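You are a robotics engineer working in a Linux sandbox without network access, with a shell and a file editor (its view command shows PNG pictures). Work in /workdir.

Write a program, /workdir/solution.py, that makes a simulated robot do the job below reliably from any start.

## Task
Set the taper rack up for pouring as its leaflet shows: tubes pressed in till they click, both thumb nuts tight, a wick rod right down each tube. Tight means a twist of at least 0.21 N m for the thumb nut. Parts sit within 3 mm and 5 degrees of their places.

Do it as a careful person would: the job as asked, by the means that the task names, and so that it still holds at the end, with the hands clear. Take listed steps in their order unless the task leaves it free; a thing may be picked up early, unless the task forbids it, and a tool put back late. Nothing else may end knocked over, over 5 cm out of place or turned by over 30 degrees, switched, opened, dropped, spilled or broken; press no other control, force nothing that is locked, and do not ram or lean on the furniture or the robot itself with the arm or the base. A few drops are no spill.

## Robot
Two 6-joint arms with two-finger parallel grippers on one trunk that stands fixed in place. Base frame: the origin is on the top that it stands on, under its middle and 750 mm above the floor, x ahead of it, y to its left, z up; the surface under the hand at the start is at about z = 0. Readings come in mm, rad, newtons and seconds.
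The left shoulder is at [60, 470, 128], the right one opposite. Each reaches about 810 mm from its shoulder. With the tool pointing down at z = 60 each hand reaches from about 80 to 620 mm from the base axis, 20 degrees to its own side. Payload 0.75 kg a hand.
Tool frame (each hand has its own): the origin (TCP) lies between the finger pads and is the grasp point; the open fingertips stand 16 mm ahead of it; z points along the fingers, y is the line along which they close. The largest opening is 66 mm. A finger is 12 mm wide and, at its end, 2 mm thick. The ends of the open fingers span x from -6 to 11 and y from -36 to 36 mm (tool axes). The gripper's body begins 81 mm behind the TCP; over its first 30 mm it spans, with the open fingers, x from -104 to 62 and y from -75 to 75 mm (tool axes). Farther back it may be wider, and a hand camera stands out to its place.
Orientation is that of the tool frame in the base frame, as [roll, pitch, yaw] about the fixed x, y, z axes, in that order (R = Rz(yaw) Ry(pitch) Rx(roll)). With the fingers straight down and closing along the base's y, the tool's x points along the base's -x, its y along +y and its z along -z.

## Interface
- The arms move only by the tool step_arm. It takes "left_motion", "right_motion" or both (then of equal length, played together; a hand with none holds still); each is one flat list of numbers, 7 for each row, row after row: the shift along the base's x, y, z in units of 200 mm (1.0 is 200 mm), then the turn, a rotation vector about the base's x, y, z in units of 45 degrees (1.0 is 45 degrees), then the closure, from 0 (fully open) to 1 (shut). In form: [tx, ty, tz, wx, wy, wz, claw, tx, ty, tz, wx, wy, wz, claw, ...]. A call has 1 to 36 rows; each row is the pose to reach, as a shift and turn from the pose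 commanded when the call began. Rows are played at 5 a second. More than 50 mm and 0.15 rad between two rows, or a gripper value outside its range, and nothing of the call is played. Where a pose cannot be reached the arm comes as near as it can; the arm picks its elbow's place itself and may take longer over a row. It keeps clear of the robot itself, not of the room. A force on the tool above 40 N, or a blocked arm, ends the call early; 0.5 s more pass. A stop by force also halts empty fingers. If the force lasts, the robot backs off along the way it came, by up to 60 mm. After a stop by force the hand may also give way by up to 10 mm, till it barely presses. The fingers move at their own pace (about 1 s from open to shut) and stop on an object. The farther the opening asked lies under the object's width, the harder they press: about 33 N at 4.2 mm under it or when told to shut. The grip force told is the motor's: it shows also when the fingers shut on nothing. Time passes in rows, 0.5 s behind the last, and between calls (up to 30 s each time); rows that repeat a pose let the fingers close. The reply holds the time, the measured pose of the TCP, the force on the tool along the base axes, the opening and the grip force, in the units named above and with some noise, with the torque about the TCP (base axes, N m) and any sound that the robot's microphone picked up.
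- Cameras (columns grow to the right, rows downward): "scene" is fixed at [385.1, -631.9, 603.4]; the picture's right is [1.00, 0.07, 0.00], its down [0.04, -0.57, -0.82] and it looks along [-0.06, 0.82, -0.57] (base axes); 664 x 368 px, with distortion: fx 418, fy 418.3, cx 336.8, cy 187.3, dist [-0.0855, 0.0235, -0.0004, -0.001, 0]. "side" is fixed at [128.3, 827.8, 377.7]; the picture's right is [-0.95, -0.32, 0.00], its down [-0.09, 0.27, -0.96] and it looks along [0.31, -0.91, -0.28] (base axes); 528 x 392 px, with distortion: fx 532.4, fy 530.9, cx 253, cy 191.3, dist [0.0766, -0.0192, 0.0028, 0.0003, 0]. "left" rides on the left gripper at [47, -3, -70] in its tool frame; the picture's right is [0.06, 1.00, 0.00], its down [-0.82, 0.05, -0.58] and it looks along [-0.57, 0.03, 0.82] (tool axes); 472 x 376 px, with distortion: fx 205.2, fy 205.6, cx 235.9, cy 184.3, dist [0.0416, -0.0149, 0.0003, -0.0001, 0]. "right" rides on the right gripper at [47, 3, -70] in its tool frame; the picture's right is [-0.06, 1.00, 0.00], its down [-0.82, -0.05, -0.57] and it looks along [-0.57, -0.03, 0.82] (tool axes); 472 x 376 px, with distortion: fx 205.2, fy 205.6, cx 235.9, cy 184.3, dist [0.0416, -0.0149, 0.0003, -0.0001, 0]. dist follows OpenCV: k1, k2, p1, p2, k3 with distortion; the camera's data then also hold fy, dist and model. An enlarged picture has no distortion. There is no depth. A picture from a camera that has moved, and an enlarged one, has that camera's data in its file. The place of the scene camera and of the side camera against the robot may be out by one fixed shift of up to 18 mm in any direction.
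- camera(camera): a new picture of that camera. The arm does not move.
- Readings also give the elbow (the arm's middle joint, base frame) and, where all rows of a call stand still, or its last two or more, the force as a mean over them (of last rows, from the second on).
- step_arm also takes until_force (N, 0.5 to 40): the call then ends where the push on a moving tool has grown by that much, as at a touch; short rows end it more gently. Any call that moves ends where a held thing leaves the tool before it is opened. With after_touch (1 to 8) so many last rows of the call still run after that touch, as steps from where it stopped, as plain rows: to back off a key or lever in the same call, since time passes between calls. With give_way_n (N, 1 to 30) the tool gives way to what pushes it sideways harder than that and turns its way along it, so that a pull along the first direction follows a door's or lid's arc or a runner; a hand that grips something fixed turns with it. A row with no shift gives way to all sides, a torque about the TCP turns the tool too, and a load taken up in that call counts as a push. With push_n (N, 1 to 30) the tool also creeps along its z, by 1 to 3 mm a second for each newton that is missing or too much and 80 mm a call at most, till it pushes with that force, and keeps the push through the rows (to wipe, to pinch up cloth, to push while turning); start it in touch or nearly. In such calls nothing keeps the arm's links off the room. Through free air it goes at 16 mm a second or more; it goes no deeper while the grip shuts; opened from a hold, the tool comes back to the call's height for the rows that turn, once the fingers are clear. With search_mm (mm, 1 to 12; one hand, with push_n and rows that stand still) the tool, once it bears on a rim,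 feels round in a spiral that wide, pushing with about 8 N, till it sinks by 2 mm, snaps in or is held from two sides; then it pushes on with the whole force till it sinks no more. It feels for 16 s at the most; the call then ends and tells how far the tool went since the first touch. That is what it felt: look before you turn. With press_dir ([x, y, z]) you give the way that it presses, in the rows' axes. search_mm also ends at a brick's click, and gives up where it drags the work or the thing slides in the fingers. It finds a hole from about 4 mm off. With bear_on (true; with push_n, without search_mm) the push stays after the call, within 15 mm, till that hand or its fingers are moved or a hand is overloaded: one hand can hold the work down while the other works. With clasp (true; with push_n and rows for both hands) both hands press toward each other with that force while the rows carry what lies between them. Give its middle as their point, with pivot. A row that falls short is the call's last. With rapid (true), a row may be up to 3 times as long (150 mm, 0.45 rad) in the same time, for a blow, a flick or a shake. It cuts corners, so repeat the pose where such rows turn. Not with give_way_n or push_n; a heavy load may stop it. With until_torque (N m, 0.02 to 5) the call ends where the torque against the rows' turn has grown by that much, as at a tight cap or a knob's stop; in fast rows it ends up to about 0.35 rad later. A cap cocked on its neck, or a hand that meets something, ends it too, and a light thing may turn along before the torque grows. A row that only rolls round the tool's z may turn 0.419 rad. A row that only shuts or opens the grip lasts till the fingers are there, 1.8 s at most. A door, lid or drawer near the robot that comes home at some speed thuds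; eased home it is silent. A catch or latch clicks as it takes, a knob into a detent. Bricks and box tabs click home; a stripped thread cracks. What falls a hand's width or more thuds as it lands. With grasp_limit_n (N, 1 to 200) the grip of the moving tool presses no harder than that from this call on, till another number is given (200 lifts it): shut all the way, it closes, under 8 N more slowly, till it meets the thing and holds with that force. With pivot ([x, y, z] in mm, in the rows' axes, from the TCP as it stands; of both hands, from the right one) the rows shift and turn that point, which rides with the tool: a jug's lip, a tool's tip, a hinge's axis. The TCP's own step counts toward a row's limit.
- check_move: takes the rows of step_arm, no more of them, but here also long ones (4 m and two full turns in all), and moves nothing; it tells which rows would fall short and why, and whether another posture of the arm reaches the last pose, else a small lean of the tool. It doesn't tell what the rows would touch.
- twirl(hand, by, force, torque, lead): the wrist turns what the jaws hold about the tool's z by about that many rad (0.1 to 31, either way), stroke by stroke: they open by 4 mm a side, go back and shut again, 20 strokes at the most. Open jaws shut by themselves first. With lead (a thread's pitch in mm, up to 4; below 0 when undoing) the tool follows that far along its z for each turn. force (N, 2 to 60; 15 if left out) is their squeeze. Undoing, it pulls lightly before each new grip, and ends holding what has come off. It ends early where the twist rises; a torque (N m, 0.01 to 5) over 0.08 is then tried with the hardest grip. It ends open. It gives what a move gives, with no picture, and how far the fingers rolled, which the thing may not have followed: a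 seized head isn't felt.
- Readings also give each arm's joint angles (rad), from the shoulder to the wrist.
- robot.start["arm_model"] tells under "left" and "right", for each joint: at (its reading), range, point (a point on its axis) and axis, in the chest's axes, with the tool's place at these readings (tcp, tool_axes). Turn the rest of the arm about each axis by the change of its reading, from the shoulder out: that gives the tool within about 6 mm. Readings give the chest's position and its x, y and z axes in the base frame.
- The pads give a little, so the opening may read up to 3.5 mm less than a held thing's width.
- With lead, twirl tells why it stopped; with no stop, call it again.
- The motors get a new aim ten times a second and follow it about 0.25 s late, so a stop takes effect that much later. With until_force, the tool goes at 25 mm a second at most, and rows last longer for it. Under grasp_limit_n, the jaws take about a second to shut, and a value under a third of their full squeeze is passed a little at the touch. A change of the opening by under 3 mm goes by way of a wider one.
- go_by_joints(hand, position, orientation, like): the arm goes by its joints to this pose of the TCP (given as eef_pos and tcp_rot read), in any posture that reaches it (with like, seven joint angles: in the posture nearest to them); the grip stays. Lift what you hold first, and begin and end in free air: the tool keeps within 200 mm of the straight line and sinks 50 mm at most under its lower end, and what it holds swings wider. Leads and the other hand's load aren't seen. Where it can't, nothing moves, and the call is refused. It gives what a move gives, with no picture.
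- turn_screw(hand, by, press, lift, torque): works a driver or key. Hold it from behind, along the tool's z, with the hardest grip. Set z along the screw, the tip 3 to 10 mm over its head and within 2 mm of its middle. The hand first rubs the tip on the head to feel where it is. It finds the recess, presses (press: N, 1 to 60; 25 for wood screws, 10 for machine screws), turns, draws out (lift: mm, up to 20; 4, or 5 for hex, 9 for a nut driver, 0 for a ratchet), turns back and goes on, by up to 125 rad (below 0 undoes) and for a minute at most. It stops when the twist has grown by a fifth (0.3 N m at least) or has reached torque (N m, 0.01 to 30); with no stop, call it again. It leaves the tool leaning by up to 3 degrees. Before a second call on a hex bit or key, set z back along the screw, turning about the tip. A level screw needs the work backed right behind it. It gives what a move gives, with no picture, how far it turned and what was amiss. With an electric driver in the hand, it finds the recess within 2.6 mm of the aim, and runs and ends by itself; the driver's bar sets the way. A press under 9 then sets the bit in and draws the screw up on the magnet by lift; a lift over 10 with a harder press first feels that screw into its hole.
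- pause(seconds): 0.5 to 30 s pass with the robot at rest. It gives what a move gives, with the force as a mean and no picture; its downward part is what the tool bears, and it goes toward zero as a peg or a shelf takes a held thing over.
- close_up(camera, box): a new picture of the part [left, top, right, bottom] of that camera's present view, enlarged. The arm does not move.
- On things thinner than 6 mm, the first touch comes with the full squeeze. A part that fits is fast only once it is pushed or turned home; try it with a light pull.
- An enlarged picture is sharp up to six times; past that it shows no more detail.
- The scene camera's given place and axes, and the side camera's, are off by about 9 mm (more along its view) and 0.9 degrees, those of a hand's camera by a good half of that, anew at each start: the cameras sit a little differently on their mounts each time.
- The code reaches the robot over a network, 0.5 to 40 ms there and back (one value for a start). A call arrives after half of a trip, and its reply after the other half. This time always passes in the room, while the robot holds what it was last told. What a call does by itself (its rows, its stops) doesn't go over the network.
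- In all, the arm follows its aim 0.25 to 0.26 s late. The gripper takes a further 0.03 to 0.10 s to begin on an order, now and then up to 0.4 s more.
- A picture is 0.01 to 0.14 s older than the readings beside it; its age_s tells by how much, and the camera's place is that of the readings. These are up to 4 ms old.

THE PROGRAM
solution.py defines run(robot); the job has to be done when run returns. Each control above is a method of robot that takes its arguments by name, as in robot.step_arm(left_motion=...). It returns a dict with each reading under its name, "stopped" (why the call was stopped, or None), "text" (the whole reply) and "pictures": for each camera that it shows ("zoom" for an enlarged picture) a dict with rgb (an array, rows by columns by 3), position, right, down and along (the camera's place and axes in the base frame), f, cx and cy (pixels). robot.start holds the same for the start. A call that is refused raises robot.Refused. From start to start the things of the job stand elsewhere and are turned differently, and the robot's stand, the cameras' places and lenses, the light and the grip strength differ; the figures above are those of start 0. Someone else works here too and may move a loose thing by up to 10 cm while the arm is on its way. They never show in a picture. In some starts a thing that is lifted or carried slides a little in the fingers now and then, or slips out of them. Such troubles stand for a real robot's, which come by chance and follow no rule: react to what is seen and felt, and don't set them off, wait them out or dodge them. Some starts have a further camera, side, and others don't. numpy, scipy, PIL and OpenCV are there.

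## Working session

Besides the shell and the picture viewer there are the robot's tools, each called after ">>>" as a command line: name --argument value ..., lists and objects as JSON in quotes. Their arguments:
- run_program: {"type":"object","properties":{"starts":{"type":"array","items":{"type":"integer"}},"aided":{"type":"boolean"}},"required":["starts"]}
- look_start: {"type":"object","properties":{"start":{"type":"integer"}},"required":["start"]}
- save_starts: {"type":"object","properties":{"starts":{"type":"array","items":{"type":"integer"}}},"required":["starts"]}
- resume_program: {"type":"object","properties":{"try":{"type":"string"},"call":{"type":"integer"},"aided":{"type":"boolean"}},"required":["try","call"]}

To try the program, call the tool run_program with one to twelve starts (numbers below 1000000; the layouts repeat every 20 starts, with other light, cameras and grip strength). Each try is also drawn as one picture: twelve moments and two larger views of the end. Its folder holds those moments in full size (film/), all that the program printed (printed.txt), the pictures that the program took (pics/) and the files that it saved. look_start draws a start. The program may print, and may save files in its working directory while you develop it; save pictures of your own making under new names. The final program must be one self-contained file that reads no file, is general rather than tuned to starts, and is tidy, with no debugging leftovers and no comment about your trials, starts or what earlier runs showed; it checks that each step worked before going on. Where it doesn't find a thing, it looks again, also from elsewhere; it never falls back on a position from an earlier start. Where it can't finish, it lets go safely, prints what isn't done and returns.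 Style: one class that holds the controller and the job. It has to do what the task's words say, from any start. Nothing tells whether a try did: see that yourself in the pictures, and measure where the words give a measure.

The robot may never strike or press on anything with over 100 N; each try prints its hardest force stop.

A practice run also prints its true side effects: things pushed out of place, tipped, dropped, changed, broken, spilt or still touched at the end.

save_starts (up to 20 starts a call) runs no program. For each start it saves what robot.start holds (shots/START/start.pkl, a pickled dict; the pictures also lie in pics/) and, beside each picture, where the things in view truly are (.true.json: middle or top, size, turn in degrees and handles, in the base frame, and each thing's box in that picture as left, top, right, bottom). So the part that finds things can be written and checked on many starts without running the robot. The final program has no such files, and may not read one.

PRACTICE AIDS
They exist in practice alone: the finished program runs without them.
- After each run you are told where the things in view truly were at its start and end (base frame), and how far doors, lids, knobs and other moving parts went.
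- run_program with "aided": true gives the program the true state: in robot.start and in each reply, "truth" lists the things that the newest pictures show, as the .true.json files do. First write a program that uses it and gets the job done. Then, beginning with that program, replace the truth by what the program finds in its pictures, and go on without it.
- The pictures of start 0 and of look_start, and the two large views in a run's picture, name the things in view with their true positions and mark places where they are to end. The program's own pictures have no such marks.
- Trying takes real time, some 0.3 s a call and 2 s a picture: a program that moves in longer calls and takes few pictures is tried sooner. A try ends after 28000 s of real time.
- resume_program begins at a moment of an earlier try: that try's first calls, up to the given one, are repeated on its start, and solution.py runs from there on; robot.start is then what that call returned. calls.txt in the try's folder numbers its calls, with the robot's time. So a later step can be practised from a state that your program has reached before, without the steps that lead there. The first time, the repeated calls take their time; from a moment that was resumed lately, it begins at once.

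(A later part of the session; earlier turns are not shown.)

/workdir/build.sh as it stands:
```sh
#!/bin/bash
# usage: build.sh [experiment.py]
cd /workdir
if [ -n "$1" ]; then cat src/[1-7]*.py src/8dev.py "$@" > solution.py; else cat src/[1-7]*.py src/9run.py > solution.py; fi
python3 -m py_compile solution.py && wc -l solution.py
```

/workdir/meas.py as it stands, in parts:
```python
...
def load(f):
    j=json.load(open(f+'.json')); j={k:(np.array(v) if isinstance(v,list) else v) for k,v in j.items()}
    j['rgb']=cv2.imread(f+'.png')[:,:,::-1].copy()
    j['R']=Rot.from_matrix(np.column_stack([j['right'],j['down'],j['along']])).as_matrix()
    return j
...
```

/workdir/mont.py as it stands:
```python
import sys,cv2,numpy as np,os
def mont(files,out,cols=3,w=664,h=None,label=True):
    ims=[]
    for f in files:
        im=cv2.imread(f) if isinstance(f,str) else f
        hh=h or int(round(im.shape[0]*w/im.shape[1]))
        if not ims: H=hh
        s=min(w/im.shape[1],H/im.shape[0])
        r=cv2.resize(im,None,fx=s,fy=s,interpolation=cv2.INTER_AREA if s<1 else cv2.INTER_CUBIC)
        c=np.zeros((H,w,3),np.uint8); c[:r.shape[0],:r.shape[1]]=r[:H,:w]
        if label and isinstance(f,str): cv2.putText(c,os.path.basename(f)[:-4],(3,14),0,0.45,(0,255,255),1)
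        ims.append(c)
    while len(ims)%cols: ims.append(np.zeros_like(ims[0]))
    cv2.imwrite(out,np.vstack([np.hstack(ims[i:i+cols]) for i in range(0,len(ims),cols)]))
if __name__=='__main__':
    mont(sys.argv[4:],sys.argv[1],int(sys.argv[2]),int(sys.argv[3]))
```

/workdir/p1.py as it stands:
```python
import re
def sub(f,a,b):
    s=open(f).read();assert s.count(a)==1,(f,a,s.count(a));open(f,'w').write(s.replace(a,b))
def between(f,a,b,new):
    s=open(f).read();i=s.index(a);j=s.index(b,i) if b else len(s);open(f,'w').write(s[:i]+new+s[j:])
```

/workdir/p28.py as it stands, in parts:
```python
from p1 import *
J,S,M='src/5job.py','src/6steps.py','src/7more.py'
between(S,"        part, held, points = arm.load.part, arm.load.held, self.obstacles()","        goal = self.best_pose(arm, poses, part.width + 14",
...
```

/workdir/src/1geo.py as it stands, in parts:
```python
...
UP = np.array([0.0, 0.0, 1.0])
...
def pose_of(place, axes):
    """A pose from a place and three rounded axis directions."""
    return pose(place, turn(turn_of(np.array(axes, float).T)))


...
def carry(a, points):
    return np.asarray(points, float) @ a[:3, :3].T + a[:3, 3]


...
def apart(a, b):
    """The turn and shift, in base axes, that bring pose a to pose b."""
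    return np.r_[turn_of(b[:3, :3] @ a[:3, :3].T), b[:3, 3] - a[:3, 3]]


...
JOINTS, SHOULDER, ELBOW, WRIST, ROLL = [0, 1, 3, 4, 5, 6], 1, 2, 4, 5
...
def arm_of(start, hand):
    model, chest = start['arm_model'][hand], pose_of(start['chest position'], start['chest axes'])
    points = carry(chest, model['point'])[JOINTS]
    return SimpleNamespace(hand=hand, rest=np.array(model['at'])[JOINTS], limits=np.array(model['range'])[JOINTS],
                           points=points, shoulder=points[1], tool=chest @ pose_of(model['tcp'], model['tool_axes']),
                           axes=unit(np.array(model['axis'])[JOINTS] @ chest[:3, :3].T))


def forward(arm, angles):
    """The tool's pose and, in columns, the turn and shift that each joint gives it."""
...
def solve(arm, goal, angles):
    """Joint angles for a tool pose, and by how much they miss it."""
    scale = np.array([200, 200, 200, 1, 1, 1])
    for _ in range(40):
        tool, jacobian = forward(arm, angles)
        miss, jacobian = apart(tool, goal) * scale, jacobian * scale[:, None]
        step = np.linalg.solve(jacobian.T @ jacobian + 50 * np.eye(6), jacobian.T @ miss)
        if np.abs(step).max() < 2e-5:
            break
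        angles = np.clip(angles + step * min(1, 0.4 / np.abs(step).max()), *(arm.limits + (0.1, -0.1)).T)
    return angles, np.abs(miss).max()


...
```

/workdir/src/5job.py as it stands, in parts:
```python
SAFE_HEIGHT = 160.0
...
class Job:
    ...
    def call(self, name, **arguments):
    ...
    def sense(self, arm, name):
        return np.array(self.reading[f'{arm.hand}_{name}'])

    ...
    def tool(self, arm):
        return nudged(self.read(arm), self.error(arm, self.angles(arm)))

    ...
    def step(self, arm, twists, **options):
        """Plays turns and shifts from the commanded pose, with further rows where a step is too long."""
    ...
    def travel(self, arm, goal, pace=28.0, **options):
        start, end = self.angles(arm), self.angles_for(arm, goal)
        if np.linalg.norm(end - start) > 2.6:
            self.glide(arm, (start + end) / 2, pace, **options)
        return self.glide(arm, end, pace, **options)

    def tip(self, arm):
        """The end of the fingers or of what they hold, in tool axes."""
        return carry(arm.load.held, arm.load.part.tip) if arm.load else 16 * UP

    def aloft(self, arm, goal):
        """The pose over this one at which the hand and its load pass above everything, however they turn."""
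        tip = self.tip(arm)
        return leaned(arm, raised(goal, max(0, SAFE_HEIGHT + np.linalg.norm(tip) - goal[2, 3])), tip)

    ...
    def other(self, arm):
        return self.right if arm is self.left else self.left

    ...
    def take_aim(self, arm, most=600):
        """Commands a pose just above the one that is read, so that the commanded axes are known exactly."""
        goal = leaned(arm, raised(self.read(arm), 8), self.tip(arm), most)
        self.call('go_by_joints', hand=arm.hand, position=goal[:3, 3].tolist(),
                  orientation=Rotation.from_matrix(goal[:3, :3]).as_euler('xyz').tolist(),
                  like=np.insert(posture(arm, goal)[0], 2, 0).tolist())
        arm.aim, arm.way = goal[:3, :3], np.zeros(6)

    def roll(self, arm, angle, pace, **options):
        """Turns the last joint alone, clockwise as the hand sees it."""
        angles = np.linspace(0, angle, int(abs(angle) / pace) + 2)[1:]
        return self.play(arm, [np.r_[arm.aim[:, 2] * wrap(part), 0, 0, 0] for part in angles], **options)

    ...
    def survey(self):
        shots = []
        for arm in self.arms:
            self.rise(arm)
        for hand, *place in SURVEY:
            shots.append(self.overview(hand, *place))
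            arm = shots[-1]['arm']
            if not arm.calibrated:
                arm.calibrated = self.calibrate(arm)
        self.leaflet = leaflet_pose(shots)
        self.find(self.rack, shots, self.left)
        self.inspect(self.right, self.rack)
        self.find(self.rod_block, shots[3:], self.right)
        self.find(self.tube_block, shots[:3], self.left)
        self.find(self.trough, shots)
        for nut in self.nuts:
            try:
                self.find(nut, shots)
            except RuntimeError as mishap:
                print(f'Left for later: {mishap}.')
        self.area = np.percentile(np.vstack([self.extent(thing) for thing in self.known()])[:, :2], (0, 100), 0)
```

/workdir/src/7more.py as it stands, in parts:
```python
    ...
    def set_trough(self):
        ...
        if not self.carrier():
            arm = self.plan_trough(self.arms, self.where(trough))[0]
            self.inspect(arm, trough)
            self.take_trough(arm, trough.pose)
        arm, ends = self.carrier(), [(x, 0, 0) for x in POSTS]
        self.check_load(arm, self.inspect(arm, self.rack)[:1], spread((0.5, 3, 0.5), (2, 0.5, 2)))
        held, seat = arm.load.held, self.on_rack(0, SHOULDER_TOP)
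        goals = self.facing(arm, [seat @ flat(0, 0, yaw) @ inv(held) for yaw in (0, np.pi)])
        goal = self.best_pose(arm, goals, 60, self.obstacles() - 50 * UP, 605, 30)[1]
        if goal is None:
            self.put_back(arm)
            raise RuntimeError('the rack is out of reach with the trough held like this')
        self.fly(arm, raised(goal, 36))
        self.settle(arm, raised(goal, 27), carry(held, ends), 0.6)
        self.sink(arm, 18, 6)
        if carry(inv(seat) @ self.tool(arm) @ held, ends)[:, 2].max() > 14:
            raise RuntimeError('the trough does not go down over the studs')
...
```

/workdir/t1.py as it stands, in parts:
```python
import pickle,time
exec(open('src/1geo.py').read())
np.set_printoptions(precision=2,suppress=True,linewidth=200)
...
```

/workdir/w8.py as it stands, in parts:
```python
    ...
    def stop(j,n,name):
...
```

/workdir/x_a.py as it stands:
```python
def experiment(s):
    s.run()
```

```bash
cd /workdir; grep -n -A8 "def take_aim" old/src24/5job.py; grep -n -A5 "def rise" old/src24/5job.py; cat x_e.py; python3 - <<'E'
import pickle
s=pickle.load(open('shots/0/start.pkl','rb'))
print(s['arm_model']['right']['range'], s['arm_model']['left']['range'])
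E
cp -r src old/src28
```

```text
214:    def take_aim(self, arm):
215-        """Commands the pose that is read, so that the commanded axes are known exactly."""
216-        place, angles = self.sense(arm, 'eef_pos') + 8 * UP, self.sense(arm, 'tcp_rot')
217-        self.call('go_by_joints', hand=arm.hand, position=place.tolist(), orientation=angles.tolist(),
218-                  like=self.sense(arm, 'joint angles').tolist())
219-        arm.aim, arm.way = Rotation.from_euler('xyz', angles).as_matrix(), np.zeros(6)
220-
221-    def roll(self, arm, angle, pace, **options):
222-        """Turns the last joint alone, clockwise as the hand sees it."""
142:    def rise(self, arm):
143-        if self.tool(arm)[2, 3] - np.linalg.norm(self.tip(arm)) < SAFE_HEIGHT - 15:
144-            self.travel(arm, self.aloft(arm, self.tool(arm)))
145-
146-    def other(self, arm):
147-        return self.right if arm is self.left else self.left
def experiment(s):
    a=s.right
    def flip(e,n=8,w=0):
        q=s.angles(a);here=forward(a,q)[0]
        r=s.step(a,[apart(here,forward(a,q+d*np.array([0,-.44,1,0,w,0]))[0]) for d in np.linspace(0,e-q[2],n+1)[1:]]);print('flip',e,n,s.angles(a)[[1,2,4]],s.read(a)[:3,3].round(),r['stopped'],[r[k] for k in r if 'reach' in k])
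    flip(.7)
    for n in (8,4,16):
        flip(.2,8);flip(.06,4,.3)
        flip(.7,n)
    s.overview('right',130,-130,0);print('then',s.angles(a))
[[-3.05433, 3.05433], [-1.81514, 1.22173], [0.0, 0.0], [0.03491, 3.10669], [-3.05433, 3.05433], [-1.8326, 2.19911], [-3.05433, 3.05433]] [[-3.05433, 3.05433], [-1.81514, 1.22173], [0.0, 0.0], [0.03491, 3.10669], [-3.05433, 3.05433], [-1.8326, 2.19911], [-3.05433, 3.05433]]
```

```bash
cd /workdir; cat > p29.py <<'E'
from p1 import *
f='src/5job.py'
between(f,'    def take_aim(','    def roll(','''    def take_aim(self, arm):
        """Commands a pose just above the one that is read, so that the commanded axes are known exactly."""
        place, angles = self.sense(arm, 'eef_pos') + 8 * UP, self.sense(arm, 'tcp_rot')
        self.call('go_by_joints', hand=arm.hand, position=place.tolist(), orientation=angles.tolist(),
                  like=self.sense(arm, 'joint angles').tolist())
        arm.aim, arm.way = Rotation.from_euler('xyz', angles).as_matrix(), np.zeros(6)

''')
between(f,'    def rise(','    def other(','''    def bend_elbow(self, arm):
        """Bends an elbow that is straight or beyond; plain moves would drive it against its stop."""
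        angles = self.angles(arm)
        if angles[ELBOW] < 0.28:
            bends = np.outer(np.linspace(0, 0.7 - angles[ELBOW], 9)[1:], (0, -0.44, 1, 0, 0, 0))
            self.step(arm, [apart(forward(arm, angles)[0], forward(arm, angles + bend)[0]) for bend in bends])

    def rise(self, arm):
        if self.tool(arm)[2, 3] - np.linalg.norm(self.tip(arm)) < SAFE_HEIGHT - 15:
            self.travel(arm, self.aloft(arm, self.tool(arm)))

''')
sub(f,'''        for arm in self.arms:
            self.rise(arm)
        for hand''','''        for arm in self.arms:
            self.bend_elbow(arm)
            self.rise(arm)
        for hand''')
f='src/1geo.py'
sub(f,'''    points = carry(chest, model['point'])[JOINTS]
    return SimpleNamespace(hand=hand, rest=np.array(model['at'])[JOINTS], limits=np.array(model['range'])[JOINTS],
                           points=points, shoulder=points[1], tool=chest @ pose_of(model['tcp'], model['tool_axes']),
''','''    points, limits = carry(chest, model['point'])[JOINTS], np.array(model['range'])[JOINTS] + (0.1, -0.1)
    limits[ELBOW, 0] = 0.35
    return SimpleNamespace(hand=hand, rest=np.array(model['at'])[JOINTS], limits=limits, points=points,
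                           shoulder=points[1], tool=chest @ pose_of(model['tcp'], model['tool_axes']),
''')
sub(f,"*(arm.limits + (0.1, -0.1)).T)","*arm.limits.T)")
sub('src/7more.py',"605, 30)","598, 30)")
E
python3 p29.py; ./build.sh x_a.py; python3 - <<'E'
import pickle,glob
for k in range(20):
    s=pickle.load(open(f'/workdir/shots/{k}/start.pkl','rb'))
    print(k,s['left_joint angles'][3],s['right_joint angles'][3],s['left_eef_pos'],s['right_eef_pos'])
E
```

```text
2108 solution.py
0 1.435 0.7 [385.0, 336.3, 271.4] [287.5, -30.5, 238.2]
1 1.518 0.363 [319.4, 270.5, 274.1] [289.1, -8.2, 238.0]
2 1.417 0.763 [308.7, 281.5, 311.8] [345.4, -72.8, 238.0]
3 1.389 0.862 [364.9, 326.5, 296.6] [342.5, -84.1, 238.1]
4 1.456 0.67 [405.6, 326.0, 239.7] [287.3, -27.4, 238.1]
5 1.346 1.73 [306.1, 323.4, 347.1] [395.3, -470.4, 203.6]
6 1.44 0.6 [350.2, 227.6, 239.1] [287.5, -21.2, 238.1]
7 1.478 0.424 [315.8, 274.4, 288.8] [350.4, -47.4, 237.8]
8 1.452 0.651 [405.4, 323.3, 239.5] [287.8, -26.0, 237.9]
9 1.492 0.253 [336.9, 323.9, 294.1] [350.3, -41.1, 237.7]
10 1.609 0.525 [373.9, 348.4, 240.1] [288.7, -16.7, 238.1]
11 1.655 1.731 [301.2, 389.8, 299.6] [395.3, -468.8, 203.4]
12 1.527 0.565 [373.7, 297.9, 240.2] [288.0, -19.1, 238.2]
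13 1.309 0.524 [270.7, 228.4, 328.9] [349.3, -52.7, 237.5]
14 1.414 0.761 [279.3, 217.9, 293.8] [345.6, -72.7, 238.0]
15 1.485 1.73 [323.7, 373.8, 320.7] [395.8, -470.0, 203.3]
16 1.571 1.73 [253.0, 372.6, 342.2] [395.5, -469.3, 203.4]
17 1.463 0.393 [304.6, 287.1, 307.1] [289.1, -9.6, 240.9]
18 1.524 1.731 [310.6, 362.5, 318.0] [395.7, -469.7, 203.4]
19 1.248 0.784 [284.1, 211.1, 322.2] [344.6, -75.1, 238.2]
```

>>> run_program --starts '[29,49,61]'

```text
start 29: the program ran to its end; ended at 781 s after 471 calls; force stops 0; side effects: none; picture: runs/037_start29/film.png
truly, at the start (base frame, mm): rack base middle [316.0, 46.0, 59.0], turned 23.0 degrees; wick rod middle [420.0, -139.0, 71.0], turned 121.0 degrees; wick rod middle [392.0, -91.0, 71.0], turned 121.0 degrees; wick rod middle [344.0, -117.0, 71.0], turned 121.0 degrees; wick rod middle [371.0, -166.0, 71.0], turned 121.0 degrees; pouring trough middle [125.0, 207.0, 10.0], turned 170.0 degrees; mould tube middle [430.0, 360.0, 59.0], turned 119.0 degrees; mould tube middle [402.0, 408.0, 59.0], turned 119.0 degrees; mould tube middle [353.0, 381.0, 59.0], turned 119.0 degrees; mould tube middle [381.0, 332.0, 59.0], turned 119.0 degrees; thumb nut middle [166.0, 325.0, 8.0], turned 113.0 degrees; thumb nut middle [138.0, 63.0, 8.0], turned 30.0 degrees; tube block middle [391.0, 370.0, 11.0], turned -61.0 degrees; rod block middle [382.0, -128.0, 20.0], turned -59.0 degrees; taper rack leaflet middle [581.0, 40.0, 133.0], turned -93.0 degrees; lantern post middle [360.0, -330.0, 69.0], turned -90.0 degrees
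truly, at the end (base frame, mm): rack base middle [316.0, 45.0, 59.0], turned 23.0 degrees; wick rod middle [297.0, 38.0, 75.0], turned 147.0 degrees; wick rod middle [261.0, 22.0, 75.0], turned 144.0 degrees; wick rod middle [335.0, 53.0, 75.0], turned 98.0 degrees; wick rod middle [371.0, 69.0, 75.0], turned 149.0 degrees; pouring trough middle [316.0, 45.0, 108.0], turned -157.0 degrees; mould tube middle [261.0, 22.0, 57.0], turned 137.0 degrees; mould tube middle [298.0, 38.0, 57.0], turned 129.0 degrees; mould tube middle [371.0, 69.0, 57.0], turned 85.0 degrees; mould tube middle [334.0, 53.0, 57.0], turned 138.0 degrees; thumb nut middle [422.0, 90.0, 114.0], turned -61.0 degrees; thumb nut middle [210.0, 1.0, 114.0], turned -5.0 degrees; lantern post middle [360.0, -390.0, 69.0], turned -90.0 degrees; lantern post middle [360.0, -330.0, 69.0], turned -90.0 degrees; lantern post middle [420.0, -390.0, 69.0], turned -90.0 degrees; lantern post middle [420.0, -330.0, 69.0], turned -90.0 degrees
ok | wall 868 clock 781 | latched | 4 | twist [0.38] None | twist [0.38] None | The rack is set up.

start 49: the program ran to its end; ended at 762 s after 463 calls; force stops 0; side effects: none; picture: runs/037_start49/film.png
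truly, at the start (base frame, mm): rack base middle [316.0, 46.0, 59.0], turned 23.0 degrees; wick rod middle [420.0, -139.0, 71.0], turned 121.0 degrees; wick rod middle [392.0, -91.0, 71.0], turned 121.0 degrees; wick rod middle [344.0, -117.0, 71.0], turned 121.0 degrees; wick rod middle [371.0, -166.0, 71.0], turned 121.0 degrees; pouring trough middle [125.0, 207.0, 10.0], turned 170.0 degrees; mould tube middle [430.0, 360.0, 59.0], turned 119.0 degrees; mould tube middle [402.0, 408.0, 59.0], turned 119.0 degrees; mould tube middle [353.0, 381.0, 59.0], turned 119.0 degrees; mould tube middle [381.0, 332.0, 59.0], turned 119.0 degrees; thumb nut middle [166.0, 325.0, 8.0], turned 113.0 degrees; thumb nut middle [138.0, 63.0, 8.0], turned 30.0 degrees; rod block middle [382.0, -128.0, 20.0], turned -59.0 degrees; tube block middle [391.0, 370.0, 11.0], turned -61.0 degrees; taper rack leaflet middle [581.0, 40.0, 133.0], turned -93.0 degrees; lantern post middle [360.0, -330.0, 69.0], turned -90.0 degrees
truly, at the end (base frame, mm): rack base middle [316.0, 46.0, 59.0], turned 23.0 degrees; wick rod middle [297.0, 38.0, 75.0], turned 145.0 degrees; wick rod middle [260.0, 22.0, 75.0], turned 165.0 degrees; wick rod middle [335.0, 53.0, 75.0], turned 130.0 degrees; wick rod middle [372.0, 69.0, 75.0], turned 143.0 degrees; pouring trough middle [316.0, 46.0, 108.0], turned -157.0 degrees; mould tube middle [261.0, 22.0, 57.0], turned 131.0 degrees; mould tube middle [297.0, 38.0, 57.0], turned 129.0 degrees; mould tube middle [371.0, 69.0, 57.0], turned 84.0 degrees; mould tube middle [334.0, 53.0, 57.0], turned 137.0 degrees; thumb nut middle [422.0, 90.0, 114.0], turned -61.0 degrees; thumb nut middle [210.0, 1.0, 114.0], turned -5.0 degrees; lantern post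 middle [360.0, -390.0, 69.0], turned -90.0 degrees; lantern post middle [360.0, -330.0, 69.0], turned -90.0 degrees; lantern post middle [420.0, -390.0, 69.0], turned -90.0 degrees; lantern post middle [420.0, -330.0, 69.0], turned -90.0 degrees
ok | wall 844 clock 762 | latched | 4 | twist [0.38] None | twist [0.34] None | The rack is set up.

start 61: the program ran to its end; ended at 776 s after 468 calls; force stops 0; side effects: none; picture: runs/037_start61/film.png
truly, at the start (base frame, mm): rack base middle [418.0, 41.0, 59.0], turned -58.0 degrees; wick rod middle [405.0, -206.0, 71.0], turned 128.0 degrees; wick rod middle [371.0, -162.0, 71.0], turned 128.0 degrees; wick rod middle [326.0, -194.0, 71.0], turned 128.0 degrees; wick rod middle [360.0, -240.0, 71.0], turned 128.0 degrees; pouring trough middle [169.0, 44.0, 10.0], turned -119.0 degrees; mould tube middle [315.0, 288.0, 59.0], turned 71.0 degrees; mould tube middle [333.0, 340.0, 59.0], turned 71.0 degrees; mould tube middle [280.0, 359.0, 59.0], turned 71.0 degrees; mould tube middle [262.0, 306.0, 59.0], turned 71.0 degrees; thumb nut middle [182.0, 214.0, 8.0], turned 33.0 degrees; thumb nut middle [204.0, -135.0, 8.0], turned -142.0 degrees; tube block middle [297.0, 323.0, 11.0], turned -109.0 degrees; rod block middle [366.0, -200.0, 20.0], turned -52.0 degrees; taper rack leaflet middle [640.0, 67.0, 133.0], turned -91.0 degrees; lantern post middle [410.0, -380.0, 69.0], turned -90.0 degrees
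truly, at the end (base frame, mm): rack base middle [384.0, 23.0, 59.0], turned -76.0 degrees; wick rod middle [389.0, 3.0, 75.0], turned 144.0 degrees; wick rod middle [398.0, -35.0, 75.0], turned 123.0 degrees; wick rod middle [379.0, 42.0, 75.0], turned 144.0 degrees; wick rod middle [370.0, 81.0, 75.0], turned -160.0 degrees; pouring trough middle [384.0, 23.0, 108.0], turned -77.0 degrees; mould tube middle [370.0, 81.0, 57.0], turned 56.0 degrees; mould tube middle [380.0, 42.0, 57.0], turned 74.0 degrees; mould tube middle [399.0, -36.0, 57.0], turned 52.0 degrees; mould tube middle [389.0, 3.0, 57.0], turned 55.0 degrees; thumb nut middle [357.0, 134.0, 114.0], turned -137.0 degrees; thumb nut middle [412.0, -89.0, 114.0], turned 139.0 degrees; lantern post middle [410.0, -380.0, 69.0], turned -90.0 degrees; lantern post middle [410.0, -440.0, 69.0], turned -90.0 degrees; lantern roof middle [295.0, -420.0, 32.0], turned -85.0 degrees; lantern post middle [470.0, -380.0, 69.0], turned -90.0 degrees
ok | wall 855 clock 776 | latched | 4 | twist [0.38] None | twist [0.38] None | The rack is set up.
```

```bash
cd /workdir; ./build.sh; cp solution.py old/final_v1.py
```

```text
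2008 solution.py
```

>>> run_program --starts '[120,123]'

```text
start 120: the program ran to its end; ended at 802 s after 493 calls; force stops 0; side effects: none; picture: runs/038_start120/film.png
truly, at the start (base frame, mm): rack base middle [428.0, 66.0, 59.0], turned -95.0 degrees; wick rod middle [450.0, -219.0, 71.0], turned 111.0 degrees; wick rod middle [430.0, -167.0, 71.0], turned 111.0 degrees; wick rod middle [379.0, -185.0, 71.0], turned 111.0 degrees; wick rod middle [397.0, -238.0, 71.0], turned 111.0 degrees; pouring trough middle [145.0, 189.0, 10.0], turned 70.0 degrees; mould tube middle [478.0, 301.0, 59.0], turned 106.0 degrees; mould tube middle [463.0, 355.0, 59.0], turned 106.0 degrees; mould tube middle [409.0, 340.0, 59.0], turned 106.0 degrees; mould tube middle [424.0, 286.0, 59.0], turned 106.0 degrees; thumb nut middle [318.0, 288.0, 8.0], turned 50.0 degrees; thumb nut middle [286.0, 16.0, 8.0], turned 78.0 degrees; tube block middle [444.0, 320.0, 11.0], turned -74.0 degrees; rod block middle [415.0, -202.0, 20.0], turned -69.0 degrees; taper rack leaflet middle [630.0, 198.0, 133.0], turned -87.0 degrees; lantern post middle [410.0, -380.0, 69.0], turned -90.0 degrees
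truly, at the end (base frame, mm): rack base middle [398.0, 68.0, 59.0], turned -109.0 degrees; wick rod middle [392.0, 49.0, 75.0], turned 139.0 degrees; wick rod middle [379.0, 11.0, 75.0], turned 130.0 degrees; wick rod middle [404.0, 87.0, 75.0], turned 150.0 degrees; wick rod middle [417.0, 124.0, 75.0], turned -162.0 degrees; pouring trough middle [398.0, 67.0, 108.0], turned 71.0 degrees; mould tube middle [417.0, 124.0, 57.0], turned 43.0 degrees; mould tube middle [405.0, 87.0, 57.0], turned 43.0 degrees; mould tube middle [379.0, 11.0, 57.0], turned 71.0 degrees; mould tube middle [392.0, 49.0, 57.0], turned 51.0 degrees; thumb nut middle [361.0, -41.0, 114.0], turned -80.0 degrees; lantern post middle [410.0, -380.0, 69.0], turned -90.0 degrees; lantern post middle [410.0, -440.0, 69.0], turned -90.0 degrees; lantern roof middle [295.0, -420.0, 32.0], turned -85.0 degrees; lantern post middle [470.0, -380.0, 69.0], turned -90.0 degrees; lantern post middle [470.0, -440.0, 69.0], turned -90.0 degrees
Trying again: the arm does not get where it should.
The rack is set up.

start 123: the program ran to its end; ended at 770 s after 479 calls; force stops 0; side effects: none; picture: runs/038_start123/film.png
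truly, at the start (base frame, mm): rack base middle [391.0, 61.0, 59.0], turned 92.0 degrees; wick rod middle [420.0, -216.0, 71.0], turned 57.0 degrees; wick rod middle [451.0, -170.0, 71.0], turned 57.0 degrees; wick rod middle [406.0, -138.0, 71.0], turned 57.0 degrees; wick rod middle [374.0, -184.0, 71.0], turned 57.0 degrees; pouring trough middle [194.0, 89.0, 10.0], turned -123.0 degrees; mould tube middle [477.0, 280.0, 59.0], turned 92.0 degrees; mould tube middle [475.0, 336.0, 59.0], turned 92.0 degrees; mould tube middle [419.0, 334.0, 59.0], turned 92.0 degrees; mould tube middle [421.0, 278.0, 59.0], turned 92.0 degrees; thumb nut middle [228.0, 299.0, 8.0], turned -120.0 degrees; thumb nut middle [189.0, -72.0, 8.0], turned 116.0 degrees; rod block middle [413.0, -177.0, 20.0], turned -123.0 degrees; tube block middle [448.0, 307.0, 11.0], turned -88.0 degrees; taper rack leaflet middle [637.0, 57.0, 133.0], turned -92.0 degrees; lantern post middle [410.0, -380.0, 69.0], turned -90.0 degrees
truly, at the end (base frame, mm): rack base middle [391.0, 61.0, 59.0], turned 92.0 degrees; wick rod middle [391.0, 80.0, 75.0], turned 114.0 degrees; wick rod middle [393.0, 0.0, 75.0], turned 72.0 degrees; wick rod middle [392.0, 40.0, 75.0], turned 71.0 degrees; wick rod middle [389.0, 120.0, 75.0], turned 83.0 degrees; pouring trough middle [391.0, 60.0, 108.0], turned -88.0 degrees; mould tube middle [389.0, 121.0, 57.0], turned 50.0 degrees; mould tube middle [390.0, 81.0, 57.0], turned 70.0 degrees; mould tube middle [393.0, 1.0, 57.0], turned 52.0 degrees; mould tube middle [391.0, 41.0, 57.0], turned 68.0 degrees; thumb nut middle [387.0, 176.0, 114.0], turned -99.0 degrees; thumb nut middle [394.0, -54.0, 114.0], turned -88.0 degrees; lantern post middle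 [410.0, -380.0, 69.0], turned -90.0 degrees; lantern post middle [410.0, -440.0, 69.0], turned -90.0 degrees; lantern roof middle [295.0, -420.0, 32.0], turned -85.0 degrees; lantern post middle [470.0, -380.0, 69.0], turned -90.0 degrees
Trying again: the tube has left the fingers.
Trying again: the tube does not click in.
The rack is set up.
```

View /workdir/runs/038_start120/film.png

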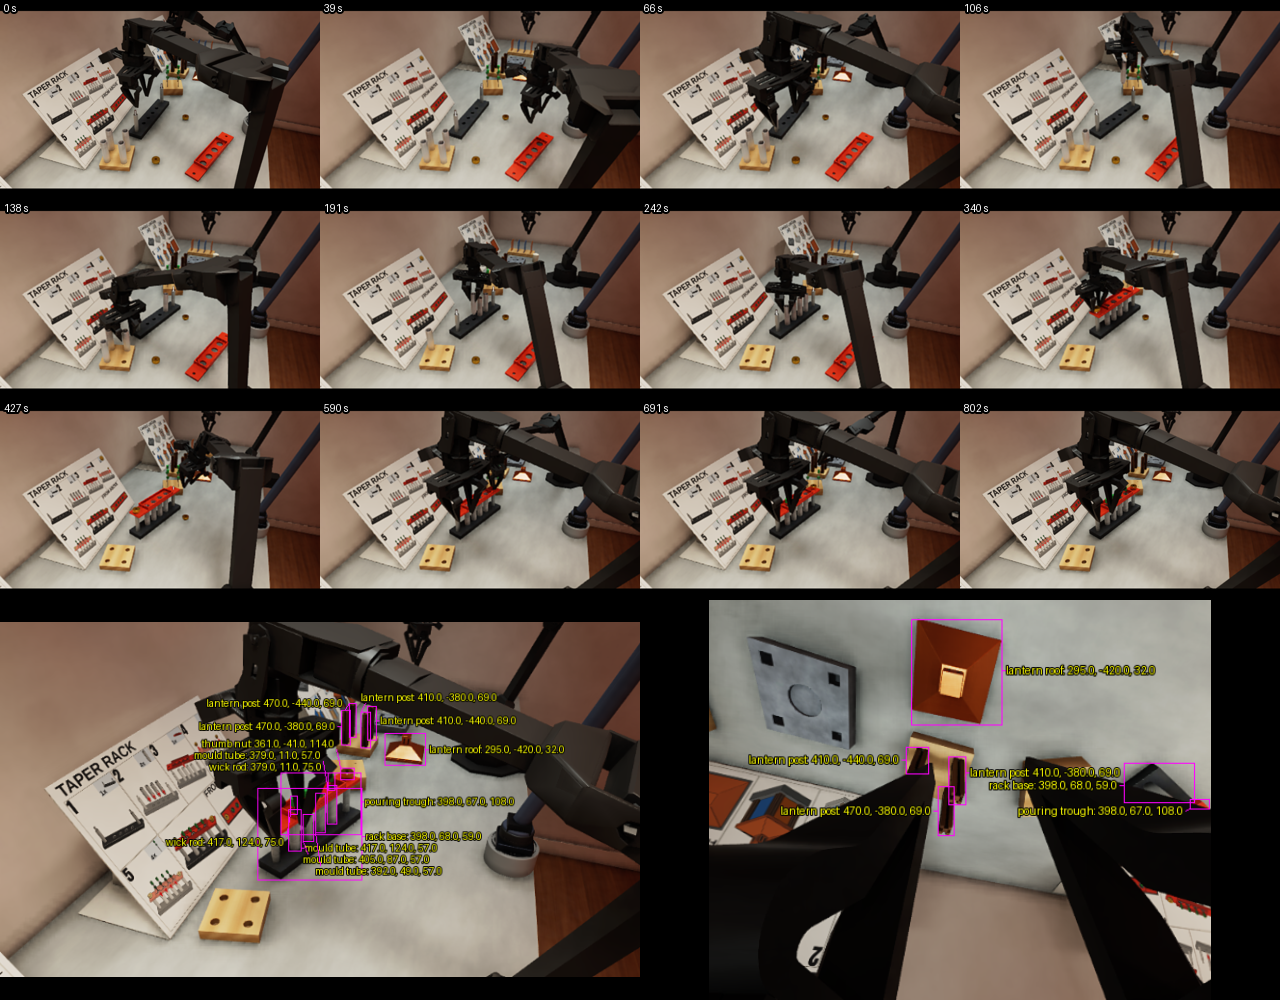

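```bash
cd /workdir; ls runs/038_start120; head -c 1500 runs/038_start120/calls.txt; grep -n -i "stop\|short" runs/038_start120/calls.txt | cut -c1-200 | head -40
```

```text
calls.txt
film
film.png
pics
printed.txt
solution.py
1 2.3 s step_arm
2 2.3 s camera
3 2.4 s camera
4 2.4 s close_up
5 4.0 s step_arm
6 4.0 s camera
7 6.2 s step_arm
8 6.2 s camera
9 8.5 s step_arm
10 8.5 s camera
11 8.5 s camera
12 8.5 s close_up
13 10.2 s step_arm
14 10.2 s camera
15 12.3 s step_arm
16 12.3 s camera
17 16.0 s step_arm
18 19.1 s step_arm
19 19.1 s camera
20 22.7 s step_arm
21 26.6 s step_arm
22 26.6 s camera
23 26.7 s close_up
24 29.8 s step_arm
25 29.8 s camera
26 30.0 s close_up
27 32.9 s step_arm
28 35.2 s step_arm
29 35.2 s camera
30 35.4 s close_up
31 39.1 s step_arm
32 39.1 s camera
33 43.0 s step_arm
34 43.0 s camera
35 46.7 s step_arm
36 46.8 s camera
37 48.9 s step_arm
38 52.8 s step_arm
39 52.8 s camera
40 52.8 s close_up
41 54.2 s step_arm
42 56.9 s step_arm
43 58.9 s step_arm
44 58.9 s camera
45 58.9 s close_up
46 61.2 s step_arm
47 63.4 s step_arm
48 65.6 s step_arm
49 66.9 s step_arm
50 70.4 s step_arm
51 73.9 s step_arm
52 77.4 s step_arm
53 78.7 s step_arm
54 80.8 s step_arm
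55 81.7 s step_arm
56 83.0 s step_arm
57 87.6 s step_arm
58 90.0 s step_arm
59 90.0 s camera
60 90.0 s close_up
61 92.0 s step_arm
62 93.3 s step_arm
63 93.4 s camera
64 93.4 s close_up
65 95.7 s step_arm
66 97.9 s step_arm
67 99.2 s step_arm
68 101.3 s step_arm
69 102.9 s step_arm
70 106.0 s step_arm
71 111.2 s step_arm
72 111.2 s camera
73 111.2 s close_up
74 113.5 s step_arm
75 115.6 s step_arm
76 117.7 s step_arm
77 121.3 s step_arm
78 123.3 s step_arm
79 125.4 s step_arm
80 127.1 s step_arm
81 130.3 s step_arm
82 130.3
```

```bash
cd /workdir; ./build.sh x_a.py
```

```text
2108 solution.py
```

>>> run_program --starts '[120]'

```text
start 120: the program ran to its end; ended at 798 s after 481 calls; force stops 0; side effects: none; picture: runs/039_start120/film.png
truly, at the start (base frame, mm): rack base middle [428.0, 66.0, 59.0], turned -95.0 degrees; wick rod middle [450.0, -219.0, 71.0], turned 111.0 degrees; wick rod middle [430.0, -167.0, 71.0], turned 111.0 degrees; wick rod middle [379.0, -185.0, 71.0], turned 111.0 degrees; wick rod middle [397.0, -238.0, 71.0], turned 111.0 degrees; pouring trough middle [145.0, 189.0, 10.0], turned 70.0 degrees; mould tube middle [478.0, 301.0, 59.0], turned 106.0 degrees; mould tube middle [463.0, 355.0, 59.0], turned 106.0 degrees; mould tube middle [409.0, 340.0, 59.0], turned 106.0 degrees; mould tube middle [424.0, 286.0, 59.0], turned 106.0 degrees; thumb nut middle [318.0, 288.0, 8.0], turned 50.0 degrees; thumb nut middle [286.0, 16.0, 8.0], turned 78.0 degrees; tube block middle [444.0, 320.0, 11.0], turned -74.0 degrees; rod block middle [415.0, -202.0, 20.0], turned -69.0 degrees; taper rack leaflet middle [630.0, 198.0, 133.0], turned -87.0 degrees; lantern post middle [410.0, -380.0, 69.0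], turned -90.0 degrees
truly, at the end (base frame, mm): rack base middle [401.0, 66.0, 59.0], turned -107.0 degrees; wick rod middle [396.0, 47.0, 75.0], turned 126.0 degrees; wick rod middle [384.0, 9.0, 75.0], turned 138.0 degrees; wick rod middle [407.0, 85.0, 75.0], turned 133.0 degrees; wick rod middle [418.0, 123.0, 75.0], turned 167.0 degrees; pouring trough middle [401.0, 66.0, 108.0], turned 73.0 degrees; mould tube middle [419.0, 123.0, 57.0], turned 43.0 degrees; mould tube middle [407.0, 85.0, 57.0], turned 43.0 degrees; mould tube middle [384.0, 9.0, 57.0], turned 71.0 degrees; mould tube middle [395.0, 47.0, 57.0], turned 51.0 degrees; thumb nut middle [368.0, -44.0, 114.0], turned 179.0 degrees; lantern post middle [410.0, -380.0, 69.0], turned -90.0 degrees; lantern post middle [410.0, -440.0, 69.0], turned -90.0 degrees; lantern roof middle [295.0, -420.0, 32.0], turned -85.0 degrees; lantern post middle [470.0, -380.0, 69.0], turned -90.0 degrees; lantern post middle [470.0, -440.0, 69.0], turned -90.0 degrees
ok | wall 840 clock 798 | latched | 4 | Trying again: the trough is no longer where it was seen. | twist [0.38] None | twist [0.38] None | The rack is set up.
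```

```bash
cd /workdir; grep -v "TRUE" runs/039_start120/out.txt | grep -n -B14 -A22 "Trying again" | cut -c1-220; sed -n 125,175p runs/038_start120/calls.txt | tr '\n' ';'; cat lib.py | head -60
```

```text
76-#130 t215   spot 0.81 [ 0.08  0.27 -0.    0.28 -0.1  -0.03]
77-#134 t218   spot 0.77 [ 0.03 -0.05  0.   -0.    0.4   0.72]
78-#135 t221   settle 1 [ 0.1  -0.02  0.03] stretch 490 tilt 0
79-#137 t224   grasp miss [-0.06  0.01  0.06 -1.28 -0.62 -0.04] held [ -0.78   0.   -15.77]
80-#138 t227   lift 45 [ 0.1   0.27 -0.02  0.5  -0.23 44.92] gap 20.7 grip 33.1 F [ 0.9  1.1 -2.2]
81-#143 t237 locate left rack True 0.83 [397.9   65.44  73.09] moved [ 0.06 -0.    0.19  0.19  0.17  0.99]
82-#143 t237   load 0.86 [ 0.24 -0.51 -0.   -0.43 -0.02  0.14] tip [-0.45  0.55 80.09] lean 0.0
83-#147 t247   settle 4 [ 0.63 -0.28  1.23] stretch 528 tilt 1
84-#148 t251    step_arm STOP stopped in row 16 (left hand): until_force HEARD snap
85-#148 t251   sink (26, 9) [ -0.22   0.41 -16.99] F [-2.   0.4 -4.2] latched 4
86-#150 t254   lift 45 [-0.68 -0.19 -0.14  2.44 -2.06 50.46] gap 29.8 grip 0.0 F [ 0.9 -0.8 -1.5]
87-#150 t254 ===== set_trough
88-#154 t258 locate left trough True 0.92 [140.5  187.58  70.36] moved [ 0.07  0.02  0.11 -0.42  0.24  0.61]
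89-#158 t266   spot 0.16 [-0.07  0.02 -0.11 -0.3  -1.    1.35]
90:Trying again: the trough is no longer where it was seen.
91-#160 t269 ===== set_trough
92-#163 t274 locate left trough False 0.13 [140.5  187.58  70.36] moved [ -0.31   0.04   0.1   -1.02 -13.09   0.49]
93-#167 t280 locate left trough True 0.92 [218.55 207.24  72.16] moved [ 0.    0.    0.16  3.77 -1.57  0.4 ]
94-#170 t282 locate left trough True 0.92 [218.74 207.57  72.14] moved [ 0.05 -0.01 -0.04  0.27 -0.12  0.4 ]
95-#174 t289   spot 0.78 [ 0.03  0.05 -0.06 -0.54 -0.13  0.05]
96-#175 t292   settle 1 [ 0.11  0.46 -1.78] stretch 316 tilt 8
97-#177 t295   grasp miss [-0.23 -0.05 -0.38  0.37 -0.2   1.69] held [ 2.77 -0.05 22.47]
98-#178 t297   lift 45 [ 0.31  0.2   0.46 -0.09  0.39 43.82] gap 49.8 grip 32.9 F [ 0.6 -0.4 -4.2]
99-#182 t303 locate left rack True 0.85 [397.15  66.22  73.16] moved [-0.22 -0.02  0.02  0.21 -0.37  0.03]
100-#182 t303   load 0.78 [-0.02 -0.01 -0.   -0.05  0.05 -0.17] tip [ 2.74 -0.1  22.65] lean 8.2
101-#186 t314   settle 2 [-0.39  0.38  2.02 -0.31  0.36  1.84] stretch 555 tilt 8
102-#187 t318   sink (18, 6) [ -0.25   0.04 -18.69] F [ 1.2 -0.5  0.1] latched 4
103-#189 t321   lift 45 [-0.18 -0.25  0.13  1.24 -0.81 46.98] gap 61.6 grip 0.2 F [-4.3  5.2 -2.1]
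104-#191 t321   spot 0.86 [ 0.15  0.2  -0.07 -0.4   0.23 -0.26]
105-seat trough 0 [-0.4  0.2 -0.3]
106-#191 t321 ===== set_nut
107-#194 t325 locate left nut True 0.78 [313.75 286.91  -0.02] moved [-0.01 -0.03 -0.04  0.59 -0.23  0.1 ]
108-#197 t328   spot 0.72 [ 0.05  0.02  0.   -0.01  0.43  0.6 ]
109-#198 t330   settle 1 [0.36 0.22 0.01] stretch 338 tilt 0
110-#200 t334   grasp miss [-0.11  0.22 -0.14 -0.94 -0.01  0.43] held [-0.55  0.09 20.33]
111-#201 t336   lift 45 [ 0.05  0.1  -0.02  0.01  0.12 45.04] gap 26.9 grip 33.1 F [ 0.7  0.8 -3.5]
112-#206 t340 locate left rack True 0.81 [397.36  65.89  73.08] moved [ 0.12 -0.08 -0.03  0.03  0.23  0.26]
125 204.3 s step_arm;126 207.8 s step_arm;127 207.8 s camera;128 207.8 s close_up;129 209.6 s step_arm;130 210.9 s step_arm;131 210.9 s camera;132 210.9 s close_up;133 213.2 s step_arm;134 215.4 s step_arm;135 216.7 s step_arm;136 218.9 s step_arm;137 220.4 s step_arm;138 223.7 s step_arm;139 229.5 s step_arm;140 229.5 s camera;141 229.6 s close_up;142 232.4 s step_arm;143 234.5 s step_arm;144 236.6 s step_arm;145 238.7 s step_arm;146 242.3 s step_arm;147 243.4 s step_arm;148 245.6 s step_arm;149 246.8 s step_arm;150 250.3 s step_arm;151 250.3 s camera;152 250.3 s close_up;153 255.4 s step_arm;154 257.5 s step_arm;155 257.5 s camera;156 257.5 s close_up;157 260.1 s step_arm;158 262.4 s step_arm;159 264.0 s step_arm;160 266.1 s step_arm;161 267.8 s step_arm;162 272.3 s step_arm;163 272.3 s camera;164 272.3 s close_up;165 277.7 s step_arm;166 278.8 s step_arm;167 280.9 s step_arm;168 283.1 s step_arm;169 286.2 s step_arm;170 287.3 s step_arm;171 289.4 s step_arm;172 289.4 s camera;173 289.4 s close_up;174 293.4 s step_arm;175 293.4 s camera;import pickle,time,glob,sys,json
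exec(compile(''.join(open(_f).read() for _f in sorted(glob.glob('/workdir/src/[1-7]*.py'))),'src','exec'))
from mont import mont
np.set_printoptions(precision=2,suppress=True,linewidth=200)
def gam(p,g=.7):return np.ascontiguousarray((255*(p['rgb'][:,:,::-1]/255.)**g).astype('u1'))
def rd(r,h):return pose(r[h+'_eef_pos'],Rotation.from_euler('xyz',r[h+'_tcp_rot']).as_matrix())
def load(run):return pickle.load(open(f'/workdir/runs/{run}/log.pkl','rb')),pickle.load(open(f'/workdir/runs/{run}/pics.pkl','rb'))
def load(run):
    P=pickle.load(open(f'/workdir/runs/{run}/pics.pkl','rb'))
    for p in P:
        if p['rgb'].ndim<3:p['rgb']=cv2.imdecode(p['rgb'],1)
    return pickle.load(open(f'/workdir/runs/{run}/log.pkl','rb')),P
def shot_of(p):
    s=dict(p,image=p['rgb'].astype('f4'),zoom=p['f']/205.2);s['mask']=finger_mask(s,p['mount'],p['r'][p['hand']+'_finger_gap']);return s
def draw(p,items,s=2):
    im=cv2.resize(gam(p,.65),None,fx=s,fy=s,interpolation=cv2.INTER_CUBIC)
    for (shape,seen,bl),col in zip(items,[(0,255,0),(255,0,255),(255,255,0),(0,0,255),(0,255,255)]*9):
        X=carry(seen,visible_edges(shape,seen,bl)[0]);X=X[in_view(p,X)]
        for u in pixels(p,X):cv2.circle(im,(int(round((u[0]+.5)*s-.5)),int(round((u[1]+.5)*s-.5))),1,col,-1)
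    cv2.putText(im,str(p['n']),(5,25),0,.9,(0,255,255),2);return im
def show(run,ns,cols=3,w=620,out='pics/m.png'):
    L,P=load(run);F=pickle.load(open(f'/workdir/runs/{run}/fits.pkl','rb'))
    return [draw(shot_of(p),[(f['shape'],f['seen'],f['blockers']) for f in F if p['n'] in f['ns']]) if 'mount' in p else gam(p) for p in P if p['n'] in ns]
def ofit(shape,e,cov,shots,bl=()):
    rng=np.random.default_rng(0)
    st=[e]+search(shape,e,cov,shots[0],bl,rng);b=max((refine(shape,x,e,cov,shots[:1],bl) for x in st),key=lambda f:f[1])
    return refine(shape,b[0],e,cov,shots,bl)
def tune(mk,x0,cases,steps=(.5,.25,.1)):
    x=np.array(x0,float);sc=lambda x:np.mean([refine(mk(*x),st,e,c,sh,bl)[1] for st,e,c,sh,bl in cases]);b=sc(x);print('start',b)
    for d in steps:
        for _ in range(4):
            imp=0
            for i in range(len(x)):
                for sg in(1,-1):
                    y=x.copy();y[i]+=sg*d;v=sc(y)
                    if v>b+1e-4:x,b,imp=y,v,1
            if not imp:break
    print(x,b);return x
def trace(run,a,b,h):
    for l in pickle.load(open(f'/workdir/runs/{run}/log.pkl','rb')):
        r=l['r'];m=l['kw'].get(h+'_motion')
        if a<=l['n']<=b and m:print(l['n'],len(m)//7,np.array(m[-7:-4])*200,'%.2f'%m[-1],r[h+'_eef_pos'],r[h+'_ft_force'],r[h+'_finger_gap'],r[h+'_joint angles'],r.get('heard') or '',r.get('stopped') or '',[k for k in r if not k.startswith(('left_','right_','chest','text','stopped','clock','heard','left j','right j'))])
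```

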